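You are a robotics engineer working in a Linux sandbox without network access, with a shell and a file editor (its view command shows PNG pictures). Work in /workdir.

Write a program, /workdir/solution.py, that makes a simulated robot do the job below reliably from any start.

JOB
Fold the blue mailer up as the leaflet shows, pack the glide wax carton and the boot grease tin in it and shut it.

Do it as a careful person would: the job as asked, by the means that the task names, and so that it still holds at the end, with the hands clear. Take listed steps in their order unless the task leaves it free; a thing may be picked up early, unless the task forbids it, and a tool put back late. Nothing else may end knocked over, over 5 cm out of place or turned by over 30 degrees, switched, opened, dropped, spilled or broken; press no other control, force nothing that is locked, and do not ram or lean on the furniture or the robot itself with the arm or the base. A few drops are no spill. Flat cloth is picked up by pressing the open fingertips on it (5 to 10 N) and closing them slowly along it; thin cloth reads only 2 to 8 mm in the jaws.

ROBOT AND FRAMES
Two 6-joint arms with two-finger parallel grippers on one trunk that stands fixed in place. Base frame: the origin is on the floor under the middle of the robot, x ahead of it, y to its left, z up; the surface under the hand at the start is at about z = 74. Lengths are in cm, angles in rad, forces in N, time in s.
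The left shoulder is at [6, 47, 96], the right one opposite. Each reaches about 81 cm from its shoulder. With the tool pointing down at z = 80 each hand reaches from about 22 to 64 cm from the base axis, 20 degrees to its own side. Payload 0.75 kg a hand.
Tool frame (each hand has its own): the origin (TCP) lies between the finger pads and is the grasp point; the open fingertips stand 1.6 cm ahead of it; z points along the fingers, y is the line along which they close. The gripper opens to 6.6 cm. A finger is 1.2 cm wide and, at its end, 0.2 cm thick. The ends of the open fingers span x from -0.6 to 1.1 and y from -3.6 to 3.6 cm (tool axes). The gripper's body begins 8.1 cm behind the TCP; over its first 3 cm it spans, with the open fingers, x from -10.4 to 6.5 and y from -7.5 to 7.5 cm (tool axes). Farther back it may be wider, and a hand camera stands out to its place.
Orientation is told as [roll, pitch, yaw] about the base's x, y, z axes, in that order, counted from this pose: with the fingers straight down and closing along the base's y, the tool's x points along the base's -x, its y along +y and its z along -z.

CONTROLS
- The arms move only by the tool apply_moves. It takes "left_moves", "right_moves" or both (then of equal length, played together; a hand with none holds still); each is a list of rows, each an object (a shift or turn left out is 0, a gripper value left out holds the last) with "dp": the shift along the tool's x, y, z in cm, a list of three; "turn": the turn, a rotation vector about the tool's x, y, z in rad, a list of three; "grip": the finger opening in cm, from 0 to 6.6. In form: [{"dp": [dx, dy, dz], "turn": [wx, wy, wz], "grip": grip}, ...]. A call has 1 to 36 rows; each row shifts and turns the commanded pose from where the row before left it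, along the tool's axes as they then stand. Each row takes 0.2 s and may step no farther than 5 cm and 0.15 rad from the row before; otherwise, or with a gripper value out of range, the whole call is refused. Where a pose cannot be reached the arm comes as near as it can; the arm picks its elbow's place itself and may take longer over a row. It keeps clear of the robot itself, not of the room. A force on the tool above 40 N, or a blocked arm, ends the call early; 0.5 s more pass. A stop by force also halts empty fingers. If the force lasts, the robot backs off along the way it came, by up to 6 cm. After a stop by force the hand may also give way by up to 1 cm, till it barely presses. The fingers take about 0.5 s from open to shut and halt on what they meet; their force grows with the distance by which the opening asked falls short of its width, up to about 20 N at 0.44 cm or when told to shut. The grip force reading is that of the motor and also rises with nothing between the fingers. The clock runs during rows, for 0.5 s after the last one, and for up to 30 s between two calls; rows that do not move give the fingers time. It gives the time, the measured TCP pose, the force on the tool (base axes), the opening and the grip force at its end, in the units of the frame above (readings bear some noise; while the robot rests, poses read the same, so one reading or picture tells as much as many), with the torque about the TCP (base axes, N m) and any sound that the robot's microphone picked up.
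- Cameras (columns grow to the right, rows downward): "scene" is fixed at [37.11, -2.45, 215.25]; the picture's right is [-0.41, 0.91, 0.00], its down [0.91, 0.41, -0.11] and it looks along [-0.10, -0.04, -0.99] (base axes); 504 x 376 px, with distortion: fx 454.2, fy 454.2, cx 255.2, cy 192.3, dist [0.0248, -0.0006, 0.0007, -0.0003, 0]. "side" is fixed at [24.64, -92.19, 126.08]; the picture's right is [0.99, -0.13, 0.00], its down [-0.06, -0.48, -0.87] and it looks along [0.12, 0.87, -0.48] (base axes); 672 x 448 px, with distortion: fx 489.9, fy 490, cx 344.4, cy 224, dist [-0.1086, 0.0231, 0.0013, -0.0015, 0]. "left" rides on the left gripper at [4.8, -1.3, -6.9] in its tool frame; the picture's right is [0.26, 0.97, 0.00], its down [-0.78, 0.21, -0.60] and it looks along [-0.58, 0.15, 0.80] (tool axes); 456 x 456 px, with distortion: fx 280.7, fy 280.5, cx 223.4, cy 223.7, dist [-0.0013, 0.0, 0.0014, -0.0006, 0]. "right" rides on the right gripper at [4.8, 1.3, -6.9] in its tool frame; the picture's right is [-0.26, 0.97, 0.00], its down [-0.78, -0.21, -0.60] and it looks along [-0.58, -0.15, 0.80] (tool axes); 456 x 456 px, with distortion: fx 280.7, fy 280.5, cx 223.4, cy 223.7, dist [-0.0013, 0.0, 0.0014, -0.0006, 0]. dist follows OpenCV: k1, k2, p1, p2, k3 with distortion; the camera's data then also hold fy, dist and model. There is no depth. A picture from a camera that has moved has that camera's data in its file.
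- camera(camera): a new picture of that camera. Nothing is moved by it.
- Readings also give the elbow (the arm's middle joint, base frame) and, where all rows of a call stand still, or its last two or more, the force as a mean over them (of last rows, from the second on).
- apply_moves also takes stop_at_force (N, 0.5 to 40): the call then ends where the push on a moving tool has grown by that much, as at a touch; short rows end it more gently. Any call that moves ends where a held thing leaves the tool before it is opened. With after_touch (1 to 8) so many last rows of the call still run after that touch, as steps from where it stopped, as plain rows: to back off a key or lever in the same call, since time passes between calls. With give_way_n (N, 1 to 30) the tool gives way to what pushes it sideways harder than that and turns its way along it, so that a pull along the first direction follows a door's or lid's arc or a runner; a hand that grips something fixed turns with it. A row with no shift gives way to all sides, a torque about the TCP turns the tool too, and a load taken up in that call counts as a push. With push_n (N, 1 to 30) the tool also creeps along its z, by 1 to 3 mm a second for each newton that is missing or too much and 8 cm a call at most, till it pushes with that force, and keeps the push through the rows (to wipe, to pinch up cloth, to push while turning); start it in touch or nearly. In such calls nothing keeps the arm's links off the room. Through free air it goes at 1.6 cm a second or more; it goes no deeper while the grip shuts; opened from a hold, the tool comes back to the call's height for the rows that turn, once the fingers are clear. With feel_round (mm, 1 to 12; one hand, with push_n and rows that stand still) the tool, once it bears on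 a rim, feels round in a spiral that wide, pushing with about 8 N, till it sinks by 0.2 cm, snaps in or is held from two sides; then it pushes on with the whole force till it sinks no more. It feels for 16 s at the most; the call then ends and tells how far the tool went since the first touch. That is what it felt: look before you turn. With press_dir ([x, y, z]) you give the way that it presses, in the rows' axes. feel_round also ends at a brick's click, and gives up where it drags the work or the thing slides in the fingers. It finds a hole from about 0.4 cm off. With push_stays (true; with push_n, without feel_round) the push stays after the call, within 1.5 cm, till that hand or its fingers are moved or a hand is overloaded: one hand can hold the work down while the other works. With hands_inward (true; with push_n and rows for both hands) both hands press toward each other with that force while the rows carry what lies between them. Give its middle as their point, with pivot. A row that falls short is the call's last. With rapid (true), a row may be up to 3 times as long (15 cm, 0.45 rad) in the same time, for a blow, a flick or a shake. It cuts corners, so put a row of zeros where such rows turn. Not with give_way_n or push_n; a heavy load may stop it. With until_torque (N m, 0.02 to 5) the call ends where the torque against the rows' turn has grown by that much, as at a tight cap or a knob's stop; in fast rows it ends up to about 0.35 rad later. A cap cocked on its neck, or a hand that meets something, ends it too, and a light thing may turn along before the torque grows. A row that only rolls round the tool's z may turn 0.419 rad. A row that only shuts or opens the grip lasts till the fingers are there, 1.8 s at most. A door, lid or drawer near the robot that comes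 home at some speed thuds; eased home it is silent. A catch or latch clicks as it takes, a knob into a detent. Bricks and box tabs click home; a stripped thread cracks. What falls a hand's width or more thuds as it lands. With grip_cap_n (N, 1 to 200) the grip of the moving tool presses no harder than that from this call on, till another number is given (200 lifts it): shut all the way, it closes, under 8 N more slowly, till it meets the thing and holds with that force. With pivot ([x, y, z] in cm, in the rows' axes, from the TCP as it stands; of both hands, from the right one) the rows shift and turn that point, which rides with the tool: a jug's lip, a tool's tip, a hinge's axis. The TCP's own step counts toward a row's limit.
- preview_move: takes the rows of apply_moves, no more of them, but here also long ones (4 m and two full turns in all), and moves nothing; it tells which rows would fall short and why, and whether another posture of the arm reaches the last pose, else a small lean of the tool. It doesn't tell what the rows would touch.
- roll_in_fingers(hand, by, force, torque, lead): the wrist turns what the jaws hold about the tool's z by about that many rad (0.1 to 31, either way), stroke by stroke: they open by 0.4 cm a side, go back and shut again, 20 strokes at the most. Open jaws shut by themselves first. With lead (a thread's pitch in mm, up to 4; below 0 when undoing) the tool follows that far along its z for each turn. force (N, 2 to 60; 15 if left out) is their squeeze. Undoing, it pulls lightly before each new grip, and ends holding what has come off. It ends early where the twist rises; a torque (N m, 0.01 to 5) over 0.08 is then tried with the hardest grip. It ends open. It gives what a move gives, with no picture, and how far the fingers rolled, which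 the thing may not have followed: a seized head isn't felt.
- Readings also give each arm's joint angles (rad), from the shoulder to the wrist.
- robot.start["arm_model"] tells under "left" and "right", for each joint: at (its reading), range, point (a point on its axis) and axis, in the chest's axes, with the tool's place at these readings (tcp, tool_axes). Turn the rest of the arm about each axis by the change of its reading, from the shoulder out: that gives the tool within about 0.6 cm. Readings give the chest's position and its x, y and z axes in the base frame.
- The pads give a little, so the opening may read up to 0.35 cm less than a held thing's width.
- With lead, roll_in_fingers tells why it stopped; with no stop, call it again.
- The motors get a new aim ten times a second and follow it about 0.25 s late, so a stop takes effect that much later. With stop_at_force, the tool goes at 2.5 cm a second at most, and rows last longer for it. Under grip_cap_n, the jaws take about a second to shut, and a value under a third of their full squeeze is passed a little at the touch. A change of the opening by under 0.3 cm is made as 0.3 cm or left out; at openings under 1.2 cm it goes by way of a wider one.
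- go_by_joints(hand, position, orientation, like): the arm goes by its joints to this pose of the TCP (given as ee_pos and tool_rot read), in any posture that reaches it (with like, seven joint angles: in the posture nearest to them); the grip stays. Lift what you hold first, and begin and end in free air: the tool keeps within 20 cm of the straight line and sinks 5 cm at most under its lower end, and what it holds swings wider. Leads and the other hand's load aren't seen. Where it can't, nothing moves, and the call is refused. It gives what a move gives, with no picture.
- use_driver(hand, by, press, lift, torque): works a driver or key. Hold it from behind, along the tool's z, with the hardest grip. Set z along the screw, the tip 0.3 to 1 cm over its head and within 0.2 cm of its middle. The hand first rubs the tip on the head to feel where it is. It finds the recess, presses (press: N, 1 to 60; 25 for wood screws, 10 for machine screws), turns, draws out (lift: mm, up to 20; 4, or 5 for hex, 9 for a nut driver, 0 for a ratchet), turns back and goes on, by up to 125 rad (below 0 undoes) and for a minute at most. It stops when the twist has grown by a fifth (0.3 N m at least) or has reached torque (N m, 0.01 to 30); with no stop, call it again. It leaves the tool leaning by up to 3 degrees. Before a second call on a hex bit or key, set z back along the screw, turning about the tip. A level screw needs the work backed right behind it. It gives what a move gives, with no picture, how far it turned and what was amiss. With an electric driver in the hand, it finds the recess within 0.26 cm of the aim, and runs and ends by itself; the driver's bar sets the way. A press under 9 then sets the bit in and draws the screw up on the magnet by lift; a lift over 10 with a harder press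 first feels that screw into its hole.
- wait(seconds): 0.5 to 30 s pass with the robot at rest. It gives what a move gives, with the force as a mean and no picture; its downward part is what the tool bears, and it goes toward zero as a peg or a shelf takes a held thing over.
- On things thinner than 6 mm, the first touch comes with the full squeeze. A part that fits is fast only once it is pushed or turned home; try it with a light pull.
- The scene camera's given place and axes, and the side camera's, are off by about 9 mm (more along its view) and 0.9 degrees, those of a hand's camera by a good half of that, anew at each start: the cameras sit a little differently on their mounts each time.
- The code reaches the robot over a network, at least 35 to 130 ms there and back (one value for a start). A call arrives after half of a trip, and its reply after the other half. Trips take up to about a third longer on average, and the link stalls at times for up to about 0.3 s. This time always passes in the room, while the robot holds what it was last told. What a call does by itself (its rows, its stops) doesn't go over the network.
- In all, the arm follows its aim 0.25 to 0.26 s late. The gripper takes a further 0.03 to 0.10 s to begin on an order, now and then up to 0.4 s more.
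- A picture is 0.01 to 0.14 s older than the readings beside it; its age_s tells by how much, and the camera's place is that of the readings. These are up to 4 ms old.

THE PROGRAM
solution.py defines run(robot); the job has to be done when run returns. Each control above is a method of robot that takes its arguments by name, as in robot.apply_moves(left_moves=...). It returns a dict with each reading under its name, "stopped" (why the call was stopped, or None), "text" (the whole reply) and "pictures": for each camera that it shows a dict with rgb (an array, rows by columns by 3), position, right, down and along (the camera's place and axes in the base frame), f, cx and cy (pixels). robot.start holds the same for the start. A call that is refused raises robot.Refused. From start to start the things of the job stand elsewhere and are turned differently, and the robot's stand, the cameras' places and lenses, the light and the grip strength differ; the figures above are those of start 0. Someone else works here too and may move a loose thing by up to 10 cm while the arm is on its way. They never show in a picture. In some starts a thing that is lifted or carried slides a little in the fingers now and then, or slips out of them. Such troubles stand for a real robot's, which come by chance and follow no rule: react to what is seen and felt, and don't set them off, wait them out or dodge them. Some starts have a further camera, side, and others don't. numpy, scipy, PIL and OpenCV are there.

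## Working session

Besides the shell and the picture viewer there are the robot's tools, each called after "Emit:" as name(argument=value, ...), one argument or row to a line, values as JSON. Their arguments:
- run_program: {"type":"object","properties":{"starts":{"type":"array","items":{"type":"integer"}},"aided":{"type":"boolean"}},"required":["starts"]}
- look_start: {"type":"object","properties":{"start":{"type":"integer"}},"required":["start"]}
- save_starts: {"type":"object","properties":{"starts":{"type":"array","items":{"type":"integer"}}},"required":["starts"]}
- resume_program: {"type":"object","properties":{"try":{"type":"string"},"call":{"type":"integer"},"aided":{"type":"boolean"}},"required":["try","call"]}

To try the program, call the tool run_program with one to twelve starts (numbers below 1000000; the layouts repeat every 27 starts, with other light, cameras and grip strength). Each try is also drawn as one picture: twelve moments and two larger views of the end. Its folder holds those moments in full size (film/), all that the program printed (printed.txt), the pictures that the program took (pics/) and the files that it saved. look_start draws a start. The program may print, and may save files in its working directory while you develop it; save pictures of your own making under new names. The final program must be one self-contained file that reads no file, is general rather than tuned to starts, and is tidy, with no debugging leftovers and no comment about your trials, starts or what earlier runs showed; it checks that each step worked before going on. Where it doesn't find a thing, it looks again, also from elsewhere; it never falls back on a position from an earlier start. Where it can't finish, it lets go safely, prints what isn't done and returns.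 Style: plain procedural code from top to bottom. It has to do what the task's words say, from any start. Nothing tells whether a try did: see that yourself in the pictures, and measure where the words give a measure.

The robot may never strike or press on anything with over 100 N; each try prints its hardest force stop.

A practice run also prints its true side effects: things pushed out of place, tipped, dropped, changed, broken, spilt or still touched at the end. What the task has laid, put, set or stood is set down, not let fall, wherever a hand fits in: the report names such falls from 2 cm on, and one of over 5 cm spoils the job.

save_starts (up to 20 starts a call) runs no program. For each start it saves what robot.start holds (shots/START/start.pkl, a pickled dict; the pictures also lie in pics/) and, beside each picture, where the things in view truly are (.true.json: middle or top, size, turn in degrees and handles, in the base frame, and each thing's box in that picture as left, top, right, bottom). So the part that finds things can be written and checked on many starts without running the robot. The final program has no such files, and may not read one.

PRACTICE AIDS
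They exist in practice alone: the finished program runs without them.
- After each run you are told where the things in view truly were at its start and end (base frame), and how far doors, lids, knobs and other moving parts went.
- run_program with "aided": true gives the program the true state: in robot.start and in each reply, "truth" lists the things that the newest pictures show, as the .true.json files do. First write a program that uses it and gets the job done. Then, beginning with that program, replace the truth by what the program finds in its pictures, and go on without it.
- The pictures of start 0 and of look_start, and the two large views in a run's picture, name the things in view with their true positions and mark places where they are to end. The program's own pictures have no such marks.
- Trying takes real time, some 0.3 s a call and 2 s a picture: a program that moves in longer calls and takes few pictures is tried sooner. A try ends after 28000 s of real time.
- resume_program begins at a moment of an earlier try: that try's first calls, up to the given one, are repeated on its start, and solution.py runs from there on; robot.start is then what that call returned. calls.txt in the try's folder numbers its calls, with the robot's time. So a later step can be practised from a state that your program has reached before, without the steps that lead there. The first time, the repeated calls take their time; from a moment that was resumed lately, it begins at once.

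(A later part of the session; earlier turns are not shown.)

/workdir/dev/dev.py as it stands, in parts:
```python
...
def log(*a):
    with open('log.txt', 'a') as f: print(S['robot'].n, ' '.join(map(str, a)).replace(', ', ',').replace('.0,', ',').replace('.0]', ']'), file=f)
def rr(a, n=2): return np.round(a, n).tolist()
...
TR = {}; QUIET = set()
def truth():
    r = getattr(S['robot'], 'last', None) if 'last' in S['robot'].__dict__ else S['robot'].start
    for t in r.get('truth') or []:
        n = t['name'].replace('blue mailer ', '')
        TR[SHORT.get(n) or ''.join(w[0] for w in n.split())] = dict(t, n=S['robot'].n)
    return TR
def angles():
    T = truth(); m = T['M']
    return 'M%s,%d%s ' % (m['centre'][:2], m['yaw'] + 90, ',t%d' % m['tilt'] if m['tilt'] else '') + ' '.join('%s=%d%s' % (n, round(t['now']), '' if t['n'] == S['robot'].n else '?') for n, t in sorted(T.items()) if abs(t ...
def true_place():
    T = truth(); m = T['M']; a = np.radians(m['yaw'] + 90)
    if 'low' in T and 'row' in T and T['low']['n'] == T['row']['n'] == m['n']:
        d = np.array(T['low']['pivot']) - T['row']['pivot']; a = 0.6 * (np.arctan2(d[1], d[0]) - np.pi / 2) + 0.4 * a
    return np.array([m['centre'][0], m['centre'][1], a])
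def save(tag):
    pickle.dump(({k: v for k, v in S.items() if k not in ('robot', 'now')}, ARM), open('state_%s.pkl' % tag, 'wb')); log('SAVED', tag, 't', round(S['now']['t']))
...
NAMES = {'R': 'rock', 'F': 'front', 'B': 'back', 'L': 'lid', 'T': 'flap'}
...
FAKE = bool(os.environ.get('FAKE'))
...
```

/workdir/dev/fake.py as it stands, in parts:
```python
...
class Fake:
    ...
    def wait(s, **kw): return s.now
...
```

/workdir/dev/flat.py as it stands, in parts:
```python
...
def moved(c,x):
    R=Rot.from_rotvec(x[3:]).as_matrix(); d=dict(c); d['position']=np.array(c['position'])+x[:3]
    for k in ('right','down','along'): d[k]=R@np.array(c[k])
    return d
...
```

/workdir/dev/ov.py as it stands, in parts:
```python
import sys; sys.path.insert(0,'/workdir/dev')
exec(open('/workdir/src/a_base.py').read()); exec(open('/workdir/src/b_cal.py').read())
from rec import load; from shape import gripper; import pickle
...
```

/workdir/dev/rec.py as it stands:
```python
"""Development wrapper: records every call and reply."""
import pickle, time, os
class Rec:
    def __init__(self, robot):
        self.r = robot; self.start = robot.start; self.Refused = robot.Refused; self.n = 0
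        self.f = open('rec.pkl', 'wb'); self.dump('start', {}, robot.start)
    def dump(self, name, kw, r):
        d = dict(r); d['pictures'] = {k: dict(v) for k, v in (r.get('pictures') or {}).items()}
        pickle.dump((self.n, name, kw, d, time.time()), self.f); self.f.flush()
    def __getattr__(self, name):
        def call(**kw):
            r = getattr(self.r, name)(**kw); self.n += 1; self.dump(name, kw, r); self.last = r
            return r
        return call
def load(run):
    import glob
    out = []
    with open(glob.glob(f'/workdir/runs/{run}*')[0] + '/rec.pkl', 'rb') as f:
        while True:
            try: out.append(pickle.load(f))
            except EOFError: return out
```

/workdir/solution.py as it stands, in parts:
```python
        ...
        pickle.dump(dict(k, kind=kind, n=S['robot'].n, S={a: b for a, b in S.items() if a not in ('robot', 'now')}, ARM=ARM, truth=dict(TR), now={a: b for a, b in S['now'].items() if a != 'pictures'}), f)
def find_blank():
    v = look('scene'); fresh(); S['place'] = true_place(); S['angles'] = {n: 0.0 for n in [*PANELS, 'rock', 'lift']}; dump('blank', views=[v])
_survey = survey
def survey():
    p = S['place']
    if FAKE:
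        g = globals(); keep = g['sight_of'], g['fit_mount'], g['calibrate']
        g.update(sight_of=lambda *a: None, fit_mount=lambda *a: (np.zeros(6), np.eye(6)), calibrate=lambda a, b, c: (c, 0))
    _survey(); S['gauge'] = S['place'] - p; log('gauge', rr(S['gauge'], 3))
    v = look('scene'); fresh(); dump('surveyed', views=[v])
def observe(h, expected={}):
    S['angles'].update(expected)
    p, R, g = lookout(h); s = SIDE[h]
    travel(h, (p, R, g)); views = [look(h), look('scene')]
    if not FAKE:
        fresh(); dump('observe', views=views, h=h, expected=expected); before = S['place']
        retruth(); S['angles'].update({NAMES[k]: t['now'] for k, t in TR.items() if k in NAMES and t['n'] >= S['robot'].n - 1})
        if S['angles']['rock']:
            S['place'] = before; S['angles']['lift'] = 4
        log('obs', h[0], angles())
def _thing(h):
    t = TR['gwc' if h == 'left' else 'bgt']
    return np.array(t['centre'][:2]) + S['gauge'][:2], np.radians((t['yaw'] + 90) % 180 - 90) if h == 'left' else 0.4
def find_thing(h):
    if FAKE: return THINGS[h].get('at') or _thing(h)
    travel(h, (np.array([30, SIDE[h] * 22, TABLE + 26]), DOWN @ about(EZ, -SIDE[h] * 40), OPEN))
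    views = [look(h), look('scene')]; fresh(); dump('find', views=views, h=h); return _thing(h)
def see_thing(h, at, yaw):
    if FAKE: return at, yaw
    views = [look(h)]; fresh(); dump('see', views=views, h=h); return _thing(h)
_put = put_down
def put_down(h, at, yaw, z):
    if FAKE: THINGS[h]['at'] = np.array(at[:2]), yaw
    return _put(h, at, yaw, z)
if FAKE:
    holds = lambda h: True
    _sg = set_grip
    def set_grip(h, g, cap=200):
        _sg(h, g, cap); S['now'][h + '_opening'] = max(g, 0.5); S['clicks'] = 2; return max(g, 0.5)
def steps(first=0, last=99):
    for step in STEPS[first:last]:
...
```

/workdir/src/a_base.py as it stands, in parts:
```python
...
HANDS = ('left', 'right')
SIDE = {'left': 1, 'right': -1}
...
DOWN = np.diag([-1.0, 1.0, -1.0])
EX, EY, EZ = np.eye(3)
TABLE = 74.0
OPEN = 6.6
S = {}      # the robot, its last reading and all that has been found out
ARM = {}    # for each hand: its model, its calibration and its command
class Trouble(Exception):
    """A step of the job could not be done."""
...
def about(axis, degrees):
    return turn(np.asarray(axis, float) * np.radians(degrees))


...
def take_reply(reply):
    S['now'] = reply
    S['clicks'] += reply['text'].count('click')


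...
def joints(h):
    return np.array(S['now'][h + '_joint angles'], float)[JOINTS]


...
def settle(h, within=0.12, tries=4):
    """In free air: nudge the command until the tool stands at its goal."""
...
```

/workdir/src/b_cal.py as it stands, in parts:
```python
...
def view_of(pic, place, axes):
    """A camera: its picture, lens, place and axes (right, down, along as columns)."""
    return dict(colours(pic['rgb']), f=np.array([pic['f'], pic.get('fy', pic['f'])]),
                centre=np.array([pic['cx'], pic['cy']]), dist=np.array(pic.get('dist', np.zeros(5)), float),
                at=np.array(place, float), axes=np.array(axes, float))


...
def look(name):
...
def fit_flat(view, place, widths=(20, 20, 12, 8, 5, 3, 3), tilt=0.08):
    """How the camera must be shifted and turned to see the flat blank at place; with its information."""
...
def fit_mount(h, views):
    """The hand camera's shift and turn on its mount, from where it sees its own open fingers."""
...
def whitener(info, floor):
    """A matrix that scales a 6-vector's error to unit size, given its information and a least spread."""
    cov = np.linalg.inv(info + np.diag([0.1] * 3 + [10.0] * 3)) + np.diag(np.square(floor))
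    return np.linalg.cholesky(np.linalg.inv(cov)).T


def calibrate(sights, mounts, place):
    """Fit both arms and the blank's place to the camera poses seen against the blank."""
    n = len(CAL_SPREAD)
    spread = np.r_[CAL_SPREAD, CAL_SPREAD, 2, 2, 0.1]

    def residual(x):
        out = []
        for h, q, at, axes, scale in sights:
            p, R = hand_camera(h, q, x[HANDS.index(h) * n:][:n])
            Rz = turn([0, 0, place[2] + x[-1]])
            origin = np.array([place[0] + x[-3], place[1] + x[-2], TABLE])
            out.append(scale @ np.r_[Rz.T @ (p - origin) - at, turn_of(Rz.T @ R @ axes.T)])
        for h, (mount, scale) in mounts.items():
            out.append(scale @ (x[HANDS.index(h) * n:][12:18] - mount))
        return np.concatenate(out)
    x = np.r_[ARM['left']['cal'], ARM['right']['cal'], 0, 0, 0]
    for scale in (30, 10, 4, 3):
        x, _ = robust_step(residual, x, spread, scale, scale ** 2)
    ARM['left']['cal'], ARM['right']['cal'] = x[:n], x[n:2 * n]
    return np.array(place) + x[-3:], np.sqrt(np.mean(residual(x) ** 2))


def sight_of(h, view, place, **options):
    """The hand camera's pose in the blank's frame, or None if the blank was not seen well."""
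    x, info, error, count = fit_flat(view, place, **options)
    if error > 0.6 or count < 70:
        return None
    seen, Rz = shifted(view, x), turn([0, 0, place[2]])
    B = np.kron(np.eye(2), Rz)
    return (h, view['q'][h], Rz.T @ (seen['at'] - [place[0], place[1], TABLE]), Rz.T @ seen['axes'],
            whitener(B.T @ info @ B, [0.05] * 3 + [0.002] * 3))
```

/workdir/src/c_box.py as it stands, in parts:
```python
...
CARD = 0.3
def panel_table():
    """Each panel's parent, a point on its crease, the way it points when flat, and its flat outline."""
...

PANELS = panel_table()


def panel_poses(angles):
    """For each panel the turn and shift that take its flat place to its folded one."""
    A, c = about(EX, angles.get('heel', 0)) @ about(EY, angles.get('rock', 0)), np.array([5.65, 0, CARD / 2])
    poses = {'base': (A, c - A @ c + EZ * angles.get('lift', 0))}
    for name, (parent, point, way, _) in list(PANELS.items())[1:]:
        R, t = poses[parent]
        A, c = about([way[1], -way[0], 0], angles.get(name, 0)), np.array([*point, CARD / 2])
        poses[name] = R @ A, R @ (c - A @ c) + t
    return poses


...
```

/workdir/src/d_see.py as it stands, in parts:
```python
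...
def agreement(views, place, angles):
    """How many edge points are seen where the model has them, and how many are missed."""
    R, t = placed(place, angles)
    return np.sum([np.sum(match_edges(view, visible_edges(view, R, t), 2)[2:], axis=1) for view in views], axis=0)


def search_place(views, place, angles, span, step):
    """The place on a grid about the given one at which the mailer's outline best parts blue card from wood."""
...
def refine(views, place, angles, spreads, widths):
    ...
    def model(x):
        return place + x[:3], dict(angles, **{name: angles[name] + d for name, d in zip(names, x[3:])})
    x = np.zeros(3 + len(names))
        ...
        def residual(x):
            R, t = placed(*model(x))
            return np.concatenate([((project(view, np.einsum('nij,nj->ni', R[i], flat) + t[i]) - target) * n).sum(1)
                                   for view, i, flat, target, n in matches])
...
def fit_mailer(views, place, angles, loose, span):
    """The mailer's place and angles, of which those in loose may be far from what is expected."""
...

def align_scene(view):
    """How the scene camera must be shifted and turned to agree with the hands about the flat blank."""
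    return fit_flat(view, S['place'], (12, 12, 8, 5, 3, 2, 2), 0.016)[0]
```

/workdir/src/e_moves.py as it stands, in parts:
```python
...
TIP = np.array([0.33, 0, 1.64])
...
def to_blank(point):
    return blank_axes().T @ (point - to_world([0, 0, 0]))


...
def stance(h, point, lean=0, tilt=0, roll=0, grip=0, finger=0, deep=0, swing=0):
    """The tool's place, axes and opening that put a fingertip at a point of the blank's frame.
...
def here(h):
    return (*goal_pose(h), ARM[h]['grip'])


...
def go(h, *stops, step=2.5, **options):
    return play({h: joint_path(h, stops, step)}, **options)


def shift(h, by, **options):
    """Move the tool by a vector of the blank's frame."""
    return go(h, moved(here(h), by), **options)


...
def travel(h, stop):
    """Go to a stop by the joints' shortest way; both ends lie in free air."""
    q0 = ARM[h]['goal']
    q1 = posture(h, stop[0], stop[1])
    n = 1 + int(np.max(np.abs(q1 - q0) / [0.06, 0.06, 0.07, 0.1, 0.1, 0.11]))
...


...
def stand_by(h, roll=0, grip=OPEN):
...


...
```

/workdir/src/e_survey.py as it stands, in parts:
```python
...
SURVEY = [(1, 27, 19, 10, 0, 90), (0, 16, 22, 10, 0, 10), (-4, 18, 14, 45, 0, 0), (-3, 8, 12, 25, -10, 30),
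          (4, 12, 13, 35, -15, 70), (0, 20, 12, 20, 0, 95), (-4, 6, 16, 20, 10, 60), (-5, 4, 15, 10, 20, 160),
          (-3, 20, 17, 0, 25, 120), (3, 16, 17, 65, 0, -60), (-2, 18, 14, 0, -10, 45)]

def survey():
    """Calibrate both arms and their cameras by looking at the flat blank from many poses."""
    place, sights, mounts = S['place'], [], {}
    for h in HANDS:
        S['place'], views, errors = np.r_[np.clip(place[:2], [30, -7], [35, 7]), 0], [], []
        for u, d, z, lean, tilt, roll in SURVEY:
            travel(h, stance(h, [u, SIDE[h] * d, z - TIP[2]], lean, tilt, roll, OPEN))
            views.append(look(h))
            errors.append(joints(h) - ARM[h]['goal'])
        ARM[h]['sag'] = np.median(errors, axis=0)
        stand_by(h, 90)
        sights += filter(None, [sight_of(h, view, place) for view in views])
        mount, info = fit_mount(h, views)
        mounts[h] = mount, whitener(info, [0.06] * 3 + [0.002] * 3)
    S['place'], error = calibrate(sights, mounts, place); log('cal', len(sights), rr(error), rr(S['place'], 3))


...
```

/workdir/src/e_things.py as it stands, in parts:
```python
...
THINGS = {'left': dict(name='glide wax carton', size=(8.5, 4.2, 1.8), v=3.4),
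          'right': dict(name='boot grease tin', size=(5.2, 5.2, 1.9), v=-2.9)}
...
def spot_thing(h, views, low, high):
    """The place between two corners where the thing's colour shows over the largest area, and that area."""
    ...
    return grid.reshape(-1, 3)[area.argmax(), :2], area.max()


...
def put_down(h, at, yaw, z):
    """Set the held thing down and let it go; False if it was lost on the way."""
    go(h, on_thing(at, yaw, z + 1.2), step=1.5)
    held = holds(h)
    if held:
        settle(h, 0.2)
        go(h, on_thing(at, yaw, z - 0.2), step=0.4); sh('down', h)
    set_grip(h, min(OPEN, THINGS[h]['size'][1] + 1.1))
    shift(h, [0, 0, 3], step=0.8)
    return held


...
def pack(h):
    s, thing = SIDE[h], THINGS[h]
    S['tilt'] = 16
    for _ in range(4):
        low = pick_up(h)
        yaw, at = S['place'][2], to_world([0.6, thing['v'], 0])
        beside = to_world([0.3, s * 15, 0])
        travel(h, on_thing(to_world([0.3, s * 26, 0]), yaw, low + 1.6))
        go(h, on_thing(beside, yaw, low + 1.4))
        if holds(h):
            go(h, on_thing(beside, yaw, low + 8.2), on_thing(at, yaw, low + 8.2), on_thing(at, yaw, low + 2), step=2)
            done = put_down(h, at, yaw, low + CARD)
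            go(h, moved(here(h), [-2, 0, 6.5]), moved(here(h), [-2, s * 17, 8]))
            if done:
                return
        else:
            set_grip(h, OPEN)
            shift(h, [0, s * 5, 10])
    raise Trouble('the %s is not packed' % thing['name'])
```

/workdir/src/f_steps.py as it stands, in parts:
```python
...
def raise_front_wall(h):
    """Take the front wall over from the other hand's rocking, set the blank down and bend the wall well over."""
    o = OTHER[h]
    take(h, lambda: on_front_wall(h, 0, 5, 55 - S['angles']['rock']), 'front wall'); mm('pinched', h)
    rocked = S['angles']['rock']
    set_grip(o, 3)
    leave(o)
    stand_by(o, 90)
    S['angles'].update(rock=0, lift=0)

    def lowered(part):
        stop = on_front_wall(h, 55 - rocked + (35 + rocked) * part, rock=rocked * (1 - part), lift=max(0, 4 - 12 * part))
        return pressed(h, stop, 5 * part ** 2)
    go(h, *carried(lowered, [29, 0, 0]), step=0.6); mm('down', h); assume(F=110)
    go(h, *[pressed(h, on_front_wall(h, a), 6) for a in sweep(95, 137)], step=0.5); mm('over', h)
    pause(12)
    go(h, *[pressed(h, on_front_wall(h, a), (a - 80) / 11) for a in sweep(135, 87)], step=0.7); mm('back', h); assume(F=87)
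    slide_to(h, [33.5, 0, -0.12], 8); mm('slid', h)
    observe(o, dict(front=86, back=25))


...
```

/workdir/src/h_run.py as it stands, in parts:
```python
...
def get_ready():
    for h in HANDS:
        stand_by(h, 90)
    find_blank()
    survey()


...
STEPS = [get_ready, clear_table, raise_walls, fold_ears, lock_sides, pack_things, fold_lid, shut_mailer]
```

```bash
cd /workdir && python3 - <<'EOF'
p='src/b_cal.py'; s=open(p).read()
s=s.replace('''    """Fit both arms and the blank's place to the camera poses seen against the blank."""''','''    """Fit both arms and the blank's place to the camera poses seen against the blank; gives the place and the hands of the sights that agree."""''')
s=s.replace('''    return np.array(place) + x[-3:], np.sqrt(np.mean(residual(x) ** 2))''','''    errors = np.linalg.norm(residual(x).reshape(-1, 6), axis=1); log('errors', rr(errors, 0))
    return np.array(place) + x[-3:], [sight[0] for sight, error in zip(sights, errors) if error < 6]''')
s=s.replace('''def sight_of(h, view, place, **options):''','''def sight_of(h, view, place):''').replace('''    x, info, error, count = fit_flat(view, place, **options)''','''    place = search_place([view], search_place([view], place, FLAT, (8, 0.3), 2), FLAT, (2, 0.1), 1)
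    x, info, error, count = fit_flat(view, place)''')
open(p,'w').write(s)
p='src/c_box.py'; s=open(p).read()
s=s.replace("PANELS = panel_table()\n","PANELS = panel_table()\nFLAT = dict.fromkeys([*list(PANELS)[1:], 'rock', 'heel', 'lift'], 0.0)\n")
s=s.replace("angles.get('heel', 0)","angles['heel']").replace("angles.get('rock', 0)","angles['rock']").replace("angles.get('lift', 0)","angles['lift']").replace("angles.get(name, 0)","angles[name]")
open(p,'w').write(s)
p='src/d_see.py'; s=open(p).read()
s=s[:s.index('\n\ndef align_scene')]
open(p,'w').write(s)
p='src/e_survey.py'; s=open(p).read()
s=s[:s.index('def survey')]+'''def find_blank():
    """Roughly where the flat blank lies, by the scene camera or else by a hand's."""
    for name in ('scene', 'left', 'right'):
        views = [look(name)]
        place = search_place(views, np.array([32.0, 0, 0]), FLAT, (22, 1.2), 2)
        place = search_place(views, place, FLAT, (3, 0.2), 1)
        if fit_flat(views[0], place)[3] > 70:
            return place
    raise Trouble('the blank is not to be seen')


def survey():
    """Calibrate both arms and all cameras by looking at the flat blank from many poses; False if the views disagree."""
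    S['scene'] = np.zeros(6)
    place, sights, mounts = find_blank(), [], {}
    for h in HANDS:
        S['place'], views, errors = np.r_[np.clip(place[:2], [30, -7], [35, 7]), 0], [], []
        for u, d, z, lean, tilt, roll in SURVEY:
            travel(h, stance(h, [u, SIDE[h] * d, z - TIP[2]], lean, tilt, roll, OPEN))
            views.append(look(h))
            errors.append(joints(h) - ARM[h]['goal'])
        ARM[h]['sag'] += np.median(errors, axis=0)
        stand_by(h, 90)
        sights += filter(None, [sight_of(h, view, place) for view in views])
        mount, info = fit_mount(h, views)
        mounts[h] = mount, whitener(info, [0.06] * 3 + [0.002] * 3)
    S['place'], agreeing = calibrate(sights, mounts, place); log('cal', rr(place, 2), len(sights), len(agreeing), rr(S['place'], 3))
    if min(agreeing.count(h) for h in HANDS) < 8 or np.linalg.norm(find_blank() - place) > 2.5:
        for h in HANDS:
            ARM[h]['cal'][:] = 0
        return False
    view = look('scene'); dump('surveyed', views=[view])
    S['scene'], _, _, count = fit_flat(view, S['place'], tilt=0.016); log('scene', rr(S['scene'], 3), count)
    return True


def observe(h, expected={}):
    """Look at the mailer with a free hand and the scene camera, and note its place and the angles of its creases."""
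    s, angles = SIDE[h], dict(S['angles'], **expected)
    lean = 10 if min(angles['left top'], angles['right top']) < 45 else 22
    for ahead, out, up in ((0, 27, 19), (-4, 24, 24), (3, 30, 22)):
        at = np.array([S['place'][0] + ahead, S['place'][1] + s * out, TABLE + up])
        travel(h, (at, about(EX, -s * lean) @ DOWN @ about(EZ, s * 90), OPEN))
        views = [look(h), look('scene')]
        span = (12, 0.7) if ahead or angles == FLAT else (3, 0.2)
        place, found = fit_mailer(views, S['place'], angles, expected, span)
        seen, missed = agreement(views, place, found); observed(h, views, angles, expected, place, found, seen, missed)
        if seen > 120 and missed < 0.45 * seen:
            tilts = () if 'rock' in expected else ('rock', 'heel', 'lift')
            S['place'] = place
            S['angles'] = {name: 0.0 if name in tilts or max(abs(a), abs(angles[name])) < 3 else a for name, a in found.items()}
            return
        expected = {name: a for name, a in angles.items() if name in expected or abs(a) > 5}
    raise Trouble('the mailer does not look as it should')
'''
open(p,'w').write(s)
p='src/h_run.py'; s=open(p).read()
s=s.replace('''    find_blank()
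    survey()
''','''    S['angles'] = dict(FLAT)
    if not any(survey() for _ in range(3)):
        raise Trouble('the cameras do not agree on where the blank is')
''')
open(p,'w').write(s)
p='src/f_steps.py'; s=open(p).read()
s=s.replace("S['angles'].update(rock=0, lift=0)","S['angles'].update(rock=0, heel=0, lift=0)")
open(p,'w').write(s)
p='src/e_things.py'; s=open(p).read()
s=s.replace('''            done = put_down(h, at, yaw, low + CARD)
            go(h, moved(here(h), [-2, 0, 6.5]), moved(here(h), [-2, s * 17, 8]))
            if done:
                return
''','''            put_down(h, at, yaw, low + CARD)
            shift(h, [-2, 0, 6.5])
            set_grip(h, OPEN)
            seen = see_thing(h, at[:2])
            shift(h, [0, s * 17, 1.5])
            if seen and np.all(np.abs(to_blank([*seen[0], TABLE])[:2]) < [4, 7]):
                return
''')
s=s.replace('''    """Set the held thing down and let it go; False if it was lost on the way."""''','''    """Set the held thing down and let it go."""''').replace('''    held = holds(h)
    if held:
        settle(h, 0.2)''','''    if holds(h):
        settle(h, 0.2)''').replace('''    shift(h, [0, 0, 3], step=0.8)
    return held
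''','''    shift(h, [0, 0, 3], step=0.8)
''')
open(p,'w').write(s)
EOF
cat > dev/aided.py <<'EOF'

def fresh():
    return truth()
INV = {v: k for k, v in NAMES.items()}
def dump(kind, **k):
    if FAKE or 'robot' not in S: return
    os.makedirs('obs', exist_ok=True)
    k['views'] = [dict({a: b for a, b in v.items() if a not in ('bright', 'blue', 'green', 'card', 'wood')}, rgb=v['rgb'].astype(np.uint8)) for v in k['views']]
    if S['robot'].start.get('truth'): take_reply(S['robot'].wait(seconds=0.5)); truth()
    with open('obs/%04d.pkl' % S['robot'].n, 'wb') as f:
        pickle.dump(dict(k, kind=kind, n=S['robot'].n, S={a: b for a, b in S.items() if a not in ('robot', 'now')}, ARM=ARM, truth=dict(TR), now={a: b for a, b in S['now'].items() if a != 'pictures'}), f)
    if kind == 'surveyed' and TR: S['gauge'] = S['place'] - true_place(); log('gauge', rr(S['gauge'], 3))
    if kind in ('see', 'find'): log(kind, k['h'][0], rr(k['at'], 1), round(k['area']), TR.get('gwc' if k['h'] == 'left' else 'bgt', {}).get('centre', ''))
def observed(h, views, angles_, expected, place, found, seen, missed):
    dump('observe', views=views, h=h, expected=expected, prior=angles_)
    say = ' '.join('%s=%.0f' % (INV.get(k, k), a) for k, a in found.items() if abs(a) > 1.5)
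    if TR:
        d = place - true_place() - S['gauge']
        say = 'd=%.1f,%.1f,%.1f ' % (d[0], d[1], np.degrees(d[2])) + ' '.join('!%s=%.0f/%.0f' % (k, found[NAMES[k]], t['now']) for k, t in TR.items() if k in NAMES and t['n'] >= S['robot'].n - 1 and abs(found[NAMES[k]] - t['now']) > 3.5) + ' | ' + say
    log('obs', h[0], 'M%.1f,%.1f,%.0f' % (place[0], place[1], np.degrees(place[2])), 'ag=%d/%d' % (seen, missed), say)
if FAKE:
    def survey():
        S['place'] = true_place(); S['gauge'] = np.zeros(3); return True
    def observe(h, expected={}):
        S['angles'].update(expected); s = SIDE[h]
        lean = 10 if min(S['angles']['left top'], S['angles']['right top']) < 45 else 22
        travel(h, (np.array([S['place'][0], S['place'][1] + s * 27, TABLE + 19]), about(EX, -s * lean) @ DOWN @ about(EZ, s * 90), OPEN))
    def find_thing(h):
        t = TR['gwc' if h == 'left' else 'bgt']
        return THINGS[h].get('at') or (np.array(t['centre'][:2]), np.radians((t['yaw'] + 90) % 180 - 90) if h == 'left' else 0.4)
    def see_thing(h, at): return find_thing(h)
    _put = put_down
    def put_down(h, at, yaw, z):
        THINGS[h]['at'] = np.array(at[:2]), yaw
        return _put(h, at, yaw, z)
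    holds = lambda h: True
    _sg = set_grip
    def set_grip(h, g, cap=200):
        _sg(h, g, cap); S['now'][h + '_opening'] = max(g, 0.5); S['clicks'] = 2; return max(g, 0.5)
def steps(first=0, last=99):
    for step in STEPS[first:last]:
        log('==', step.__name__); step(); save(step.__name__)
EOF
python3 - <<'EOF'
p='/workdir/dev/dev.py'; s=open(p).read()
s=s.replace("    T = truth(); m = T['M']\n    return 'M%s","    T = truth()\n    if not T: return ''\n    m = T['M']\n    return 'M%s")
open(p,'w').write(s)
p='/workdir/dev/ob.py'
open(p,'w').write('''import pickle,glob,os
def obs(run):
    out=[]; d=glob.glob('/workdir/runs/%s*'%run)[0]
    if os.path.isdir(d+'/obs'): return [pickle.load(open(f,'rb')) for f in sorted(glob.glob(d+'/obs/*.pkl'))]
    with open(d+'/obs.pkl','rb') as f:
        while True:
            try: out.append(pickle.load(f))
            except EOFError: return out
''')
p='/workdir/dev/rec.py'; s=open(p).read()
s=s.replace("d['pictures'] = {k: dict(v) for k, v in (r.get('pictures') or {}).items()}","d['pictures'] = {k: dict(v) for k, v in (r.get('pictures') or {}).items() if self.n < 60}")
open(p,'w').write(s)
EOF
./mk.sh; python3 dev/fake.py start 0 | tail -12; cat > dev/tfind.py <<'EOF'
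exec(open('/workdir/dev/env.py').read())
import json,time
for s in range(27):
    st=pickle.load(open('/workdir/shots/%d/start.pkl'%s,'rb')); pic=st['pictures']['scene']
    v=view_of(pic,pic['position'],np.array([pic['right'],pic['down'],pic['along']]).T); v['name']='scene'
    m=[t for t in json.load(open('/workdir/shots/%d/pics/000_scene.true.json'%s))['things'] if t['name']=='blue mailer']
    t0=time.time(); p=search_place([v],np.array([32.,0,0]),FLAT,(22,1.2),2); p=search_place([v],p,FLAT,(3,.2),1); f=fit_flat(v,p)
    ar=[spot_thing(h,[v],[18,SIDE[h]*28-36],[68,SIDE[h]*28+36]) for h in HANDS]
    T={t['name']:t for t in json.load(open('/workdir/shots/%d/pics/000_scene.true.json'%s))['things']}
    e=[np.linalg.norm(a[0]-T[n]['centre'][:2]) if n in T else -1 for a,n in zip(ar,('glide wax carton','boot grease tin'))]
    print(s,rr(p-[*m[0]['centre'][:2],np.radians(m[0]['yaw']+90)],2) if m else '?',round(f[2],2),f[3],'t%.1f'%(time.time()-t0),'carton a%.0f e%.0f tin a%.0f e%.0f'%(ar[0][1],e[0],ar[1][1],e[1]))
EOF
python3 dev/tfind.py
```

```text
302   near ld405/plate=0.6
329 SAVED pack_things t 0
329 == fold_lid
350   near lrail/left wing=-0.6 lcam/left wing=0.6
362   near rrail/right wing=-0.6 rcam/right wing=0.6
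375 SAVED fold_lid t 0
375 == shut_mailer
379   near lrail/flap=-0.2
380   near lrail/flap=-0.1 lrail/plate=0.5
388 SAVED shut_mailer t 0

dry run ok
0 [-0.4, 0.9, 0.01] 0.29 315 t0.3 carton a6 e2 tin a12 e2
1 [0.6, -0.2, -0.02] 0.23 218 t0.3 carton a7 e1 tin a12 e1
2 [0.9, 0.1, 0.05] 0.27 295 t0.3 carton a16 e1 tin a13 e1
3 [-1.6, 0.8, 0.02] 0.3 272 t0.2 carton a12 e0 tin a0 e44
4 [-0.8, 1.7, 0.01] 0.33 266 t0.2 carton a17 e2 tin a14 e3
5 [1.3, 0.7, -0.01] 0.2 311 t0.2 carton a17 e1 tin a10 e2
6 [-0.4, -1.9, 0.02] 0.3 218 t0.3 carton a16 e3 tin a13 e2
7 [1.1, 1.3, 0.01] 0.28 292 t0.3 carton a16 e1 tin a15 e1
8 [1.1, 0.4, 0.03] 0.21 257 t0.3 carton a14 e2 tin a11 e1
9 [1.9, 1.3, -0.02] 0.34 258 t0.3 carton a11 e2 tin a11 e2
10 [-1.5, -0.3, 0.0] 0.25 249 t0.3 carton a9 e0 tin a14 e1
11 [1.5, -1.6, 0.02] 0.34 252 t0.3 carton a13 e2 tin a0 e34
12 [0.3, 2.0, 0.02] 0.24 231 t0.3 carton a12 e1 tin a13 e2
13 [1.2, -1.3, 0.01] 0.21 254 t0.3 carton a14 e1 tin a14 e2
14 [-0.6, -1.0, -0.0] 0.26 306 t0.3 carton a15 e2 tin a13 e1
15 [1.1, -1.2, -0.01] 0.27 284 t0.3 carton a16 e0 tin a17 e1
16 [1.5, 0.1, 0.02] 0.24 269 t0.3 carton a11 e1 tin a4 e2
17 [-3.4, 0.9, -0.03] 0.35 286 t0.3 carton a13 e4 tin a12 e3
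18 [-0.6, 1.8, 0.0] 0.29 276 t0.3 carton a15 e2 tin a8 e2
19 [-0.5, -0.2, 0.01] 0.23 239 t0.3 carton a0 e35 tin a1 e2
20 [-3.9, -0.3, 0.0] 0.22 309 t0.3 carton a15 e3 tin a0 e6
21 [0.8, 1.3, -0.0] 0.3 320 t0.3 carton a17 e0 tin a13 e2
22 [1.9, 1.1, -0.02] 0.22 330 t0.3 carton a17 e2 tin a13 e1
23 [-1.0, -0.7, -0.02] 0.28 222 t0.3 carton a0 e3 tin a14 e2
24 [-2.2, -0.2, -0.03] 0.49 218 t0.3 carton a3 e5 tin a14 e3
25 [-1.3, 0.2, 0.03] 0.29 275 t0.3 carton a16 e2 tin a16 e0
26 [0.1, -0.1, -0.03] 0.18 277 t0.3 carton a14 e1 tin a11 e0
```

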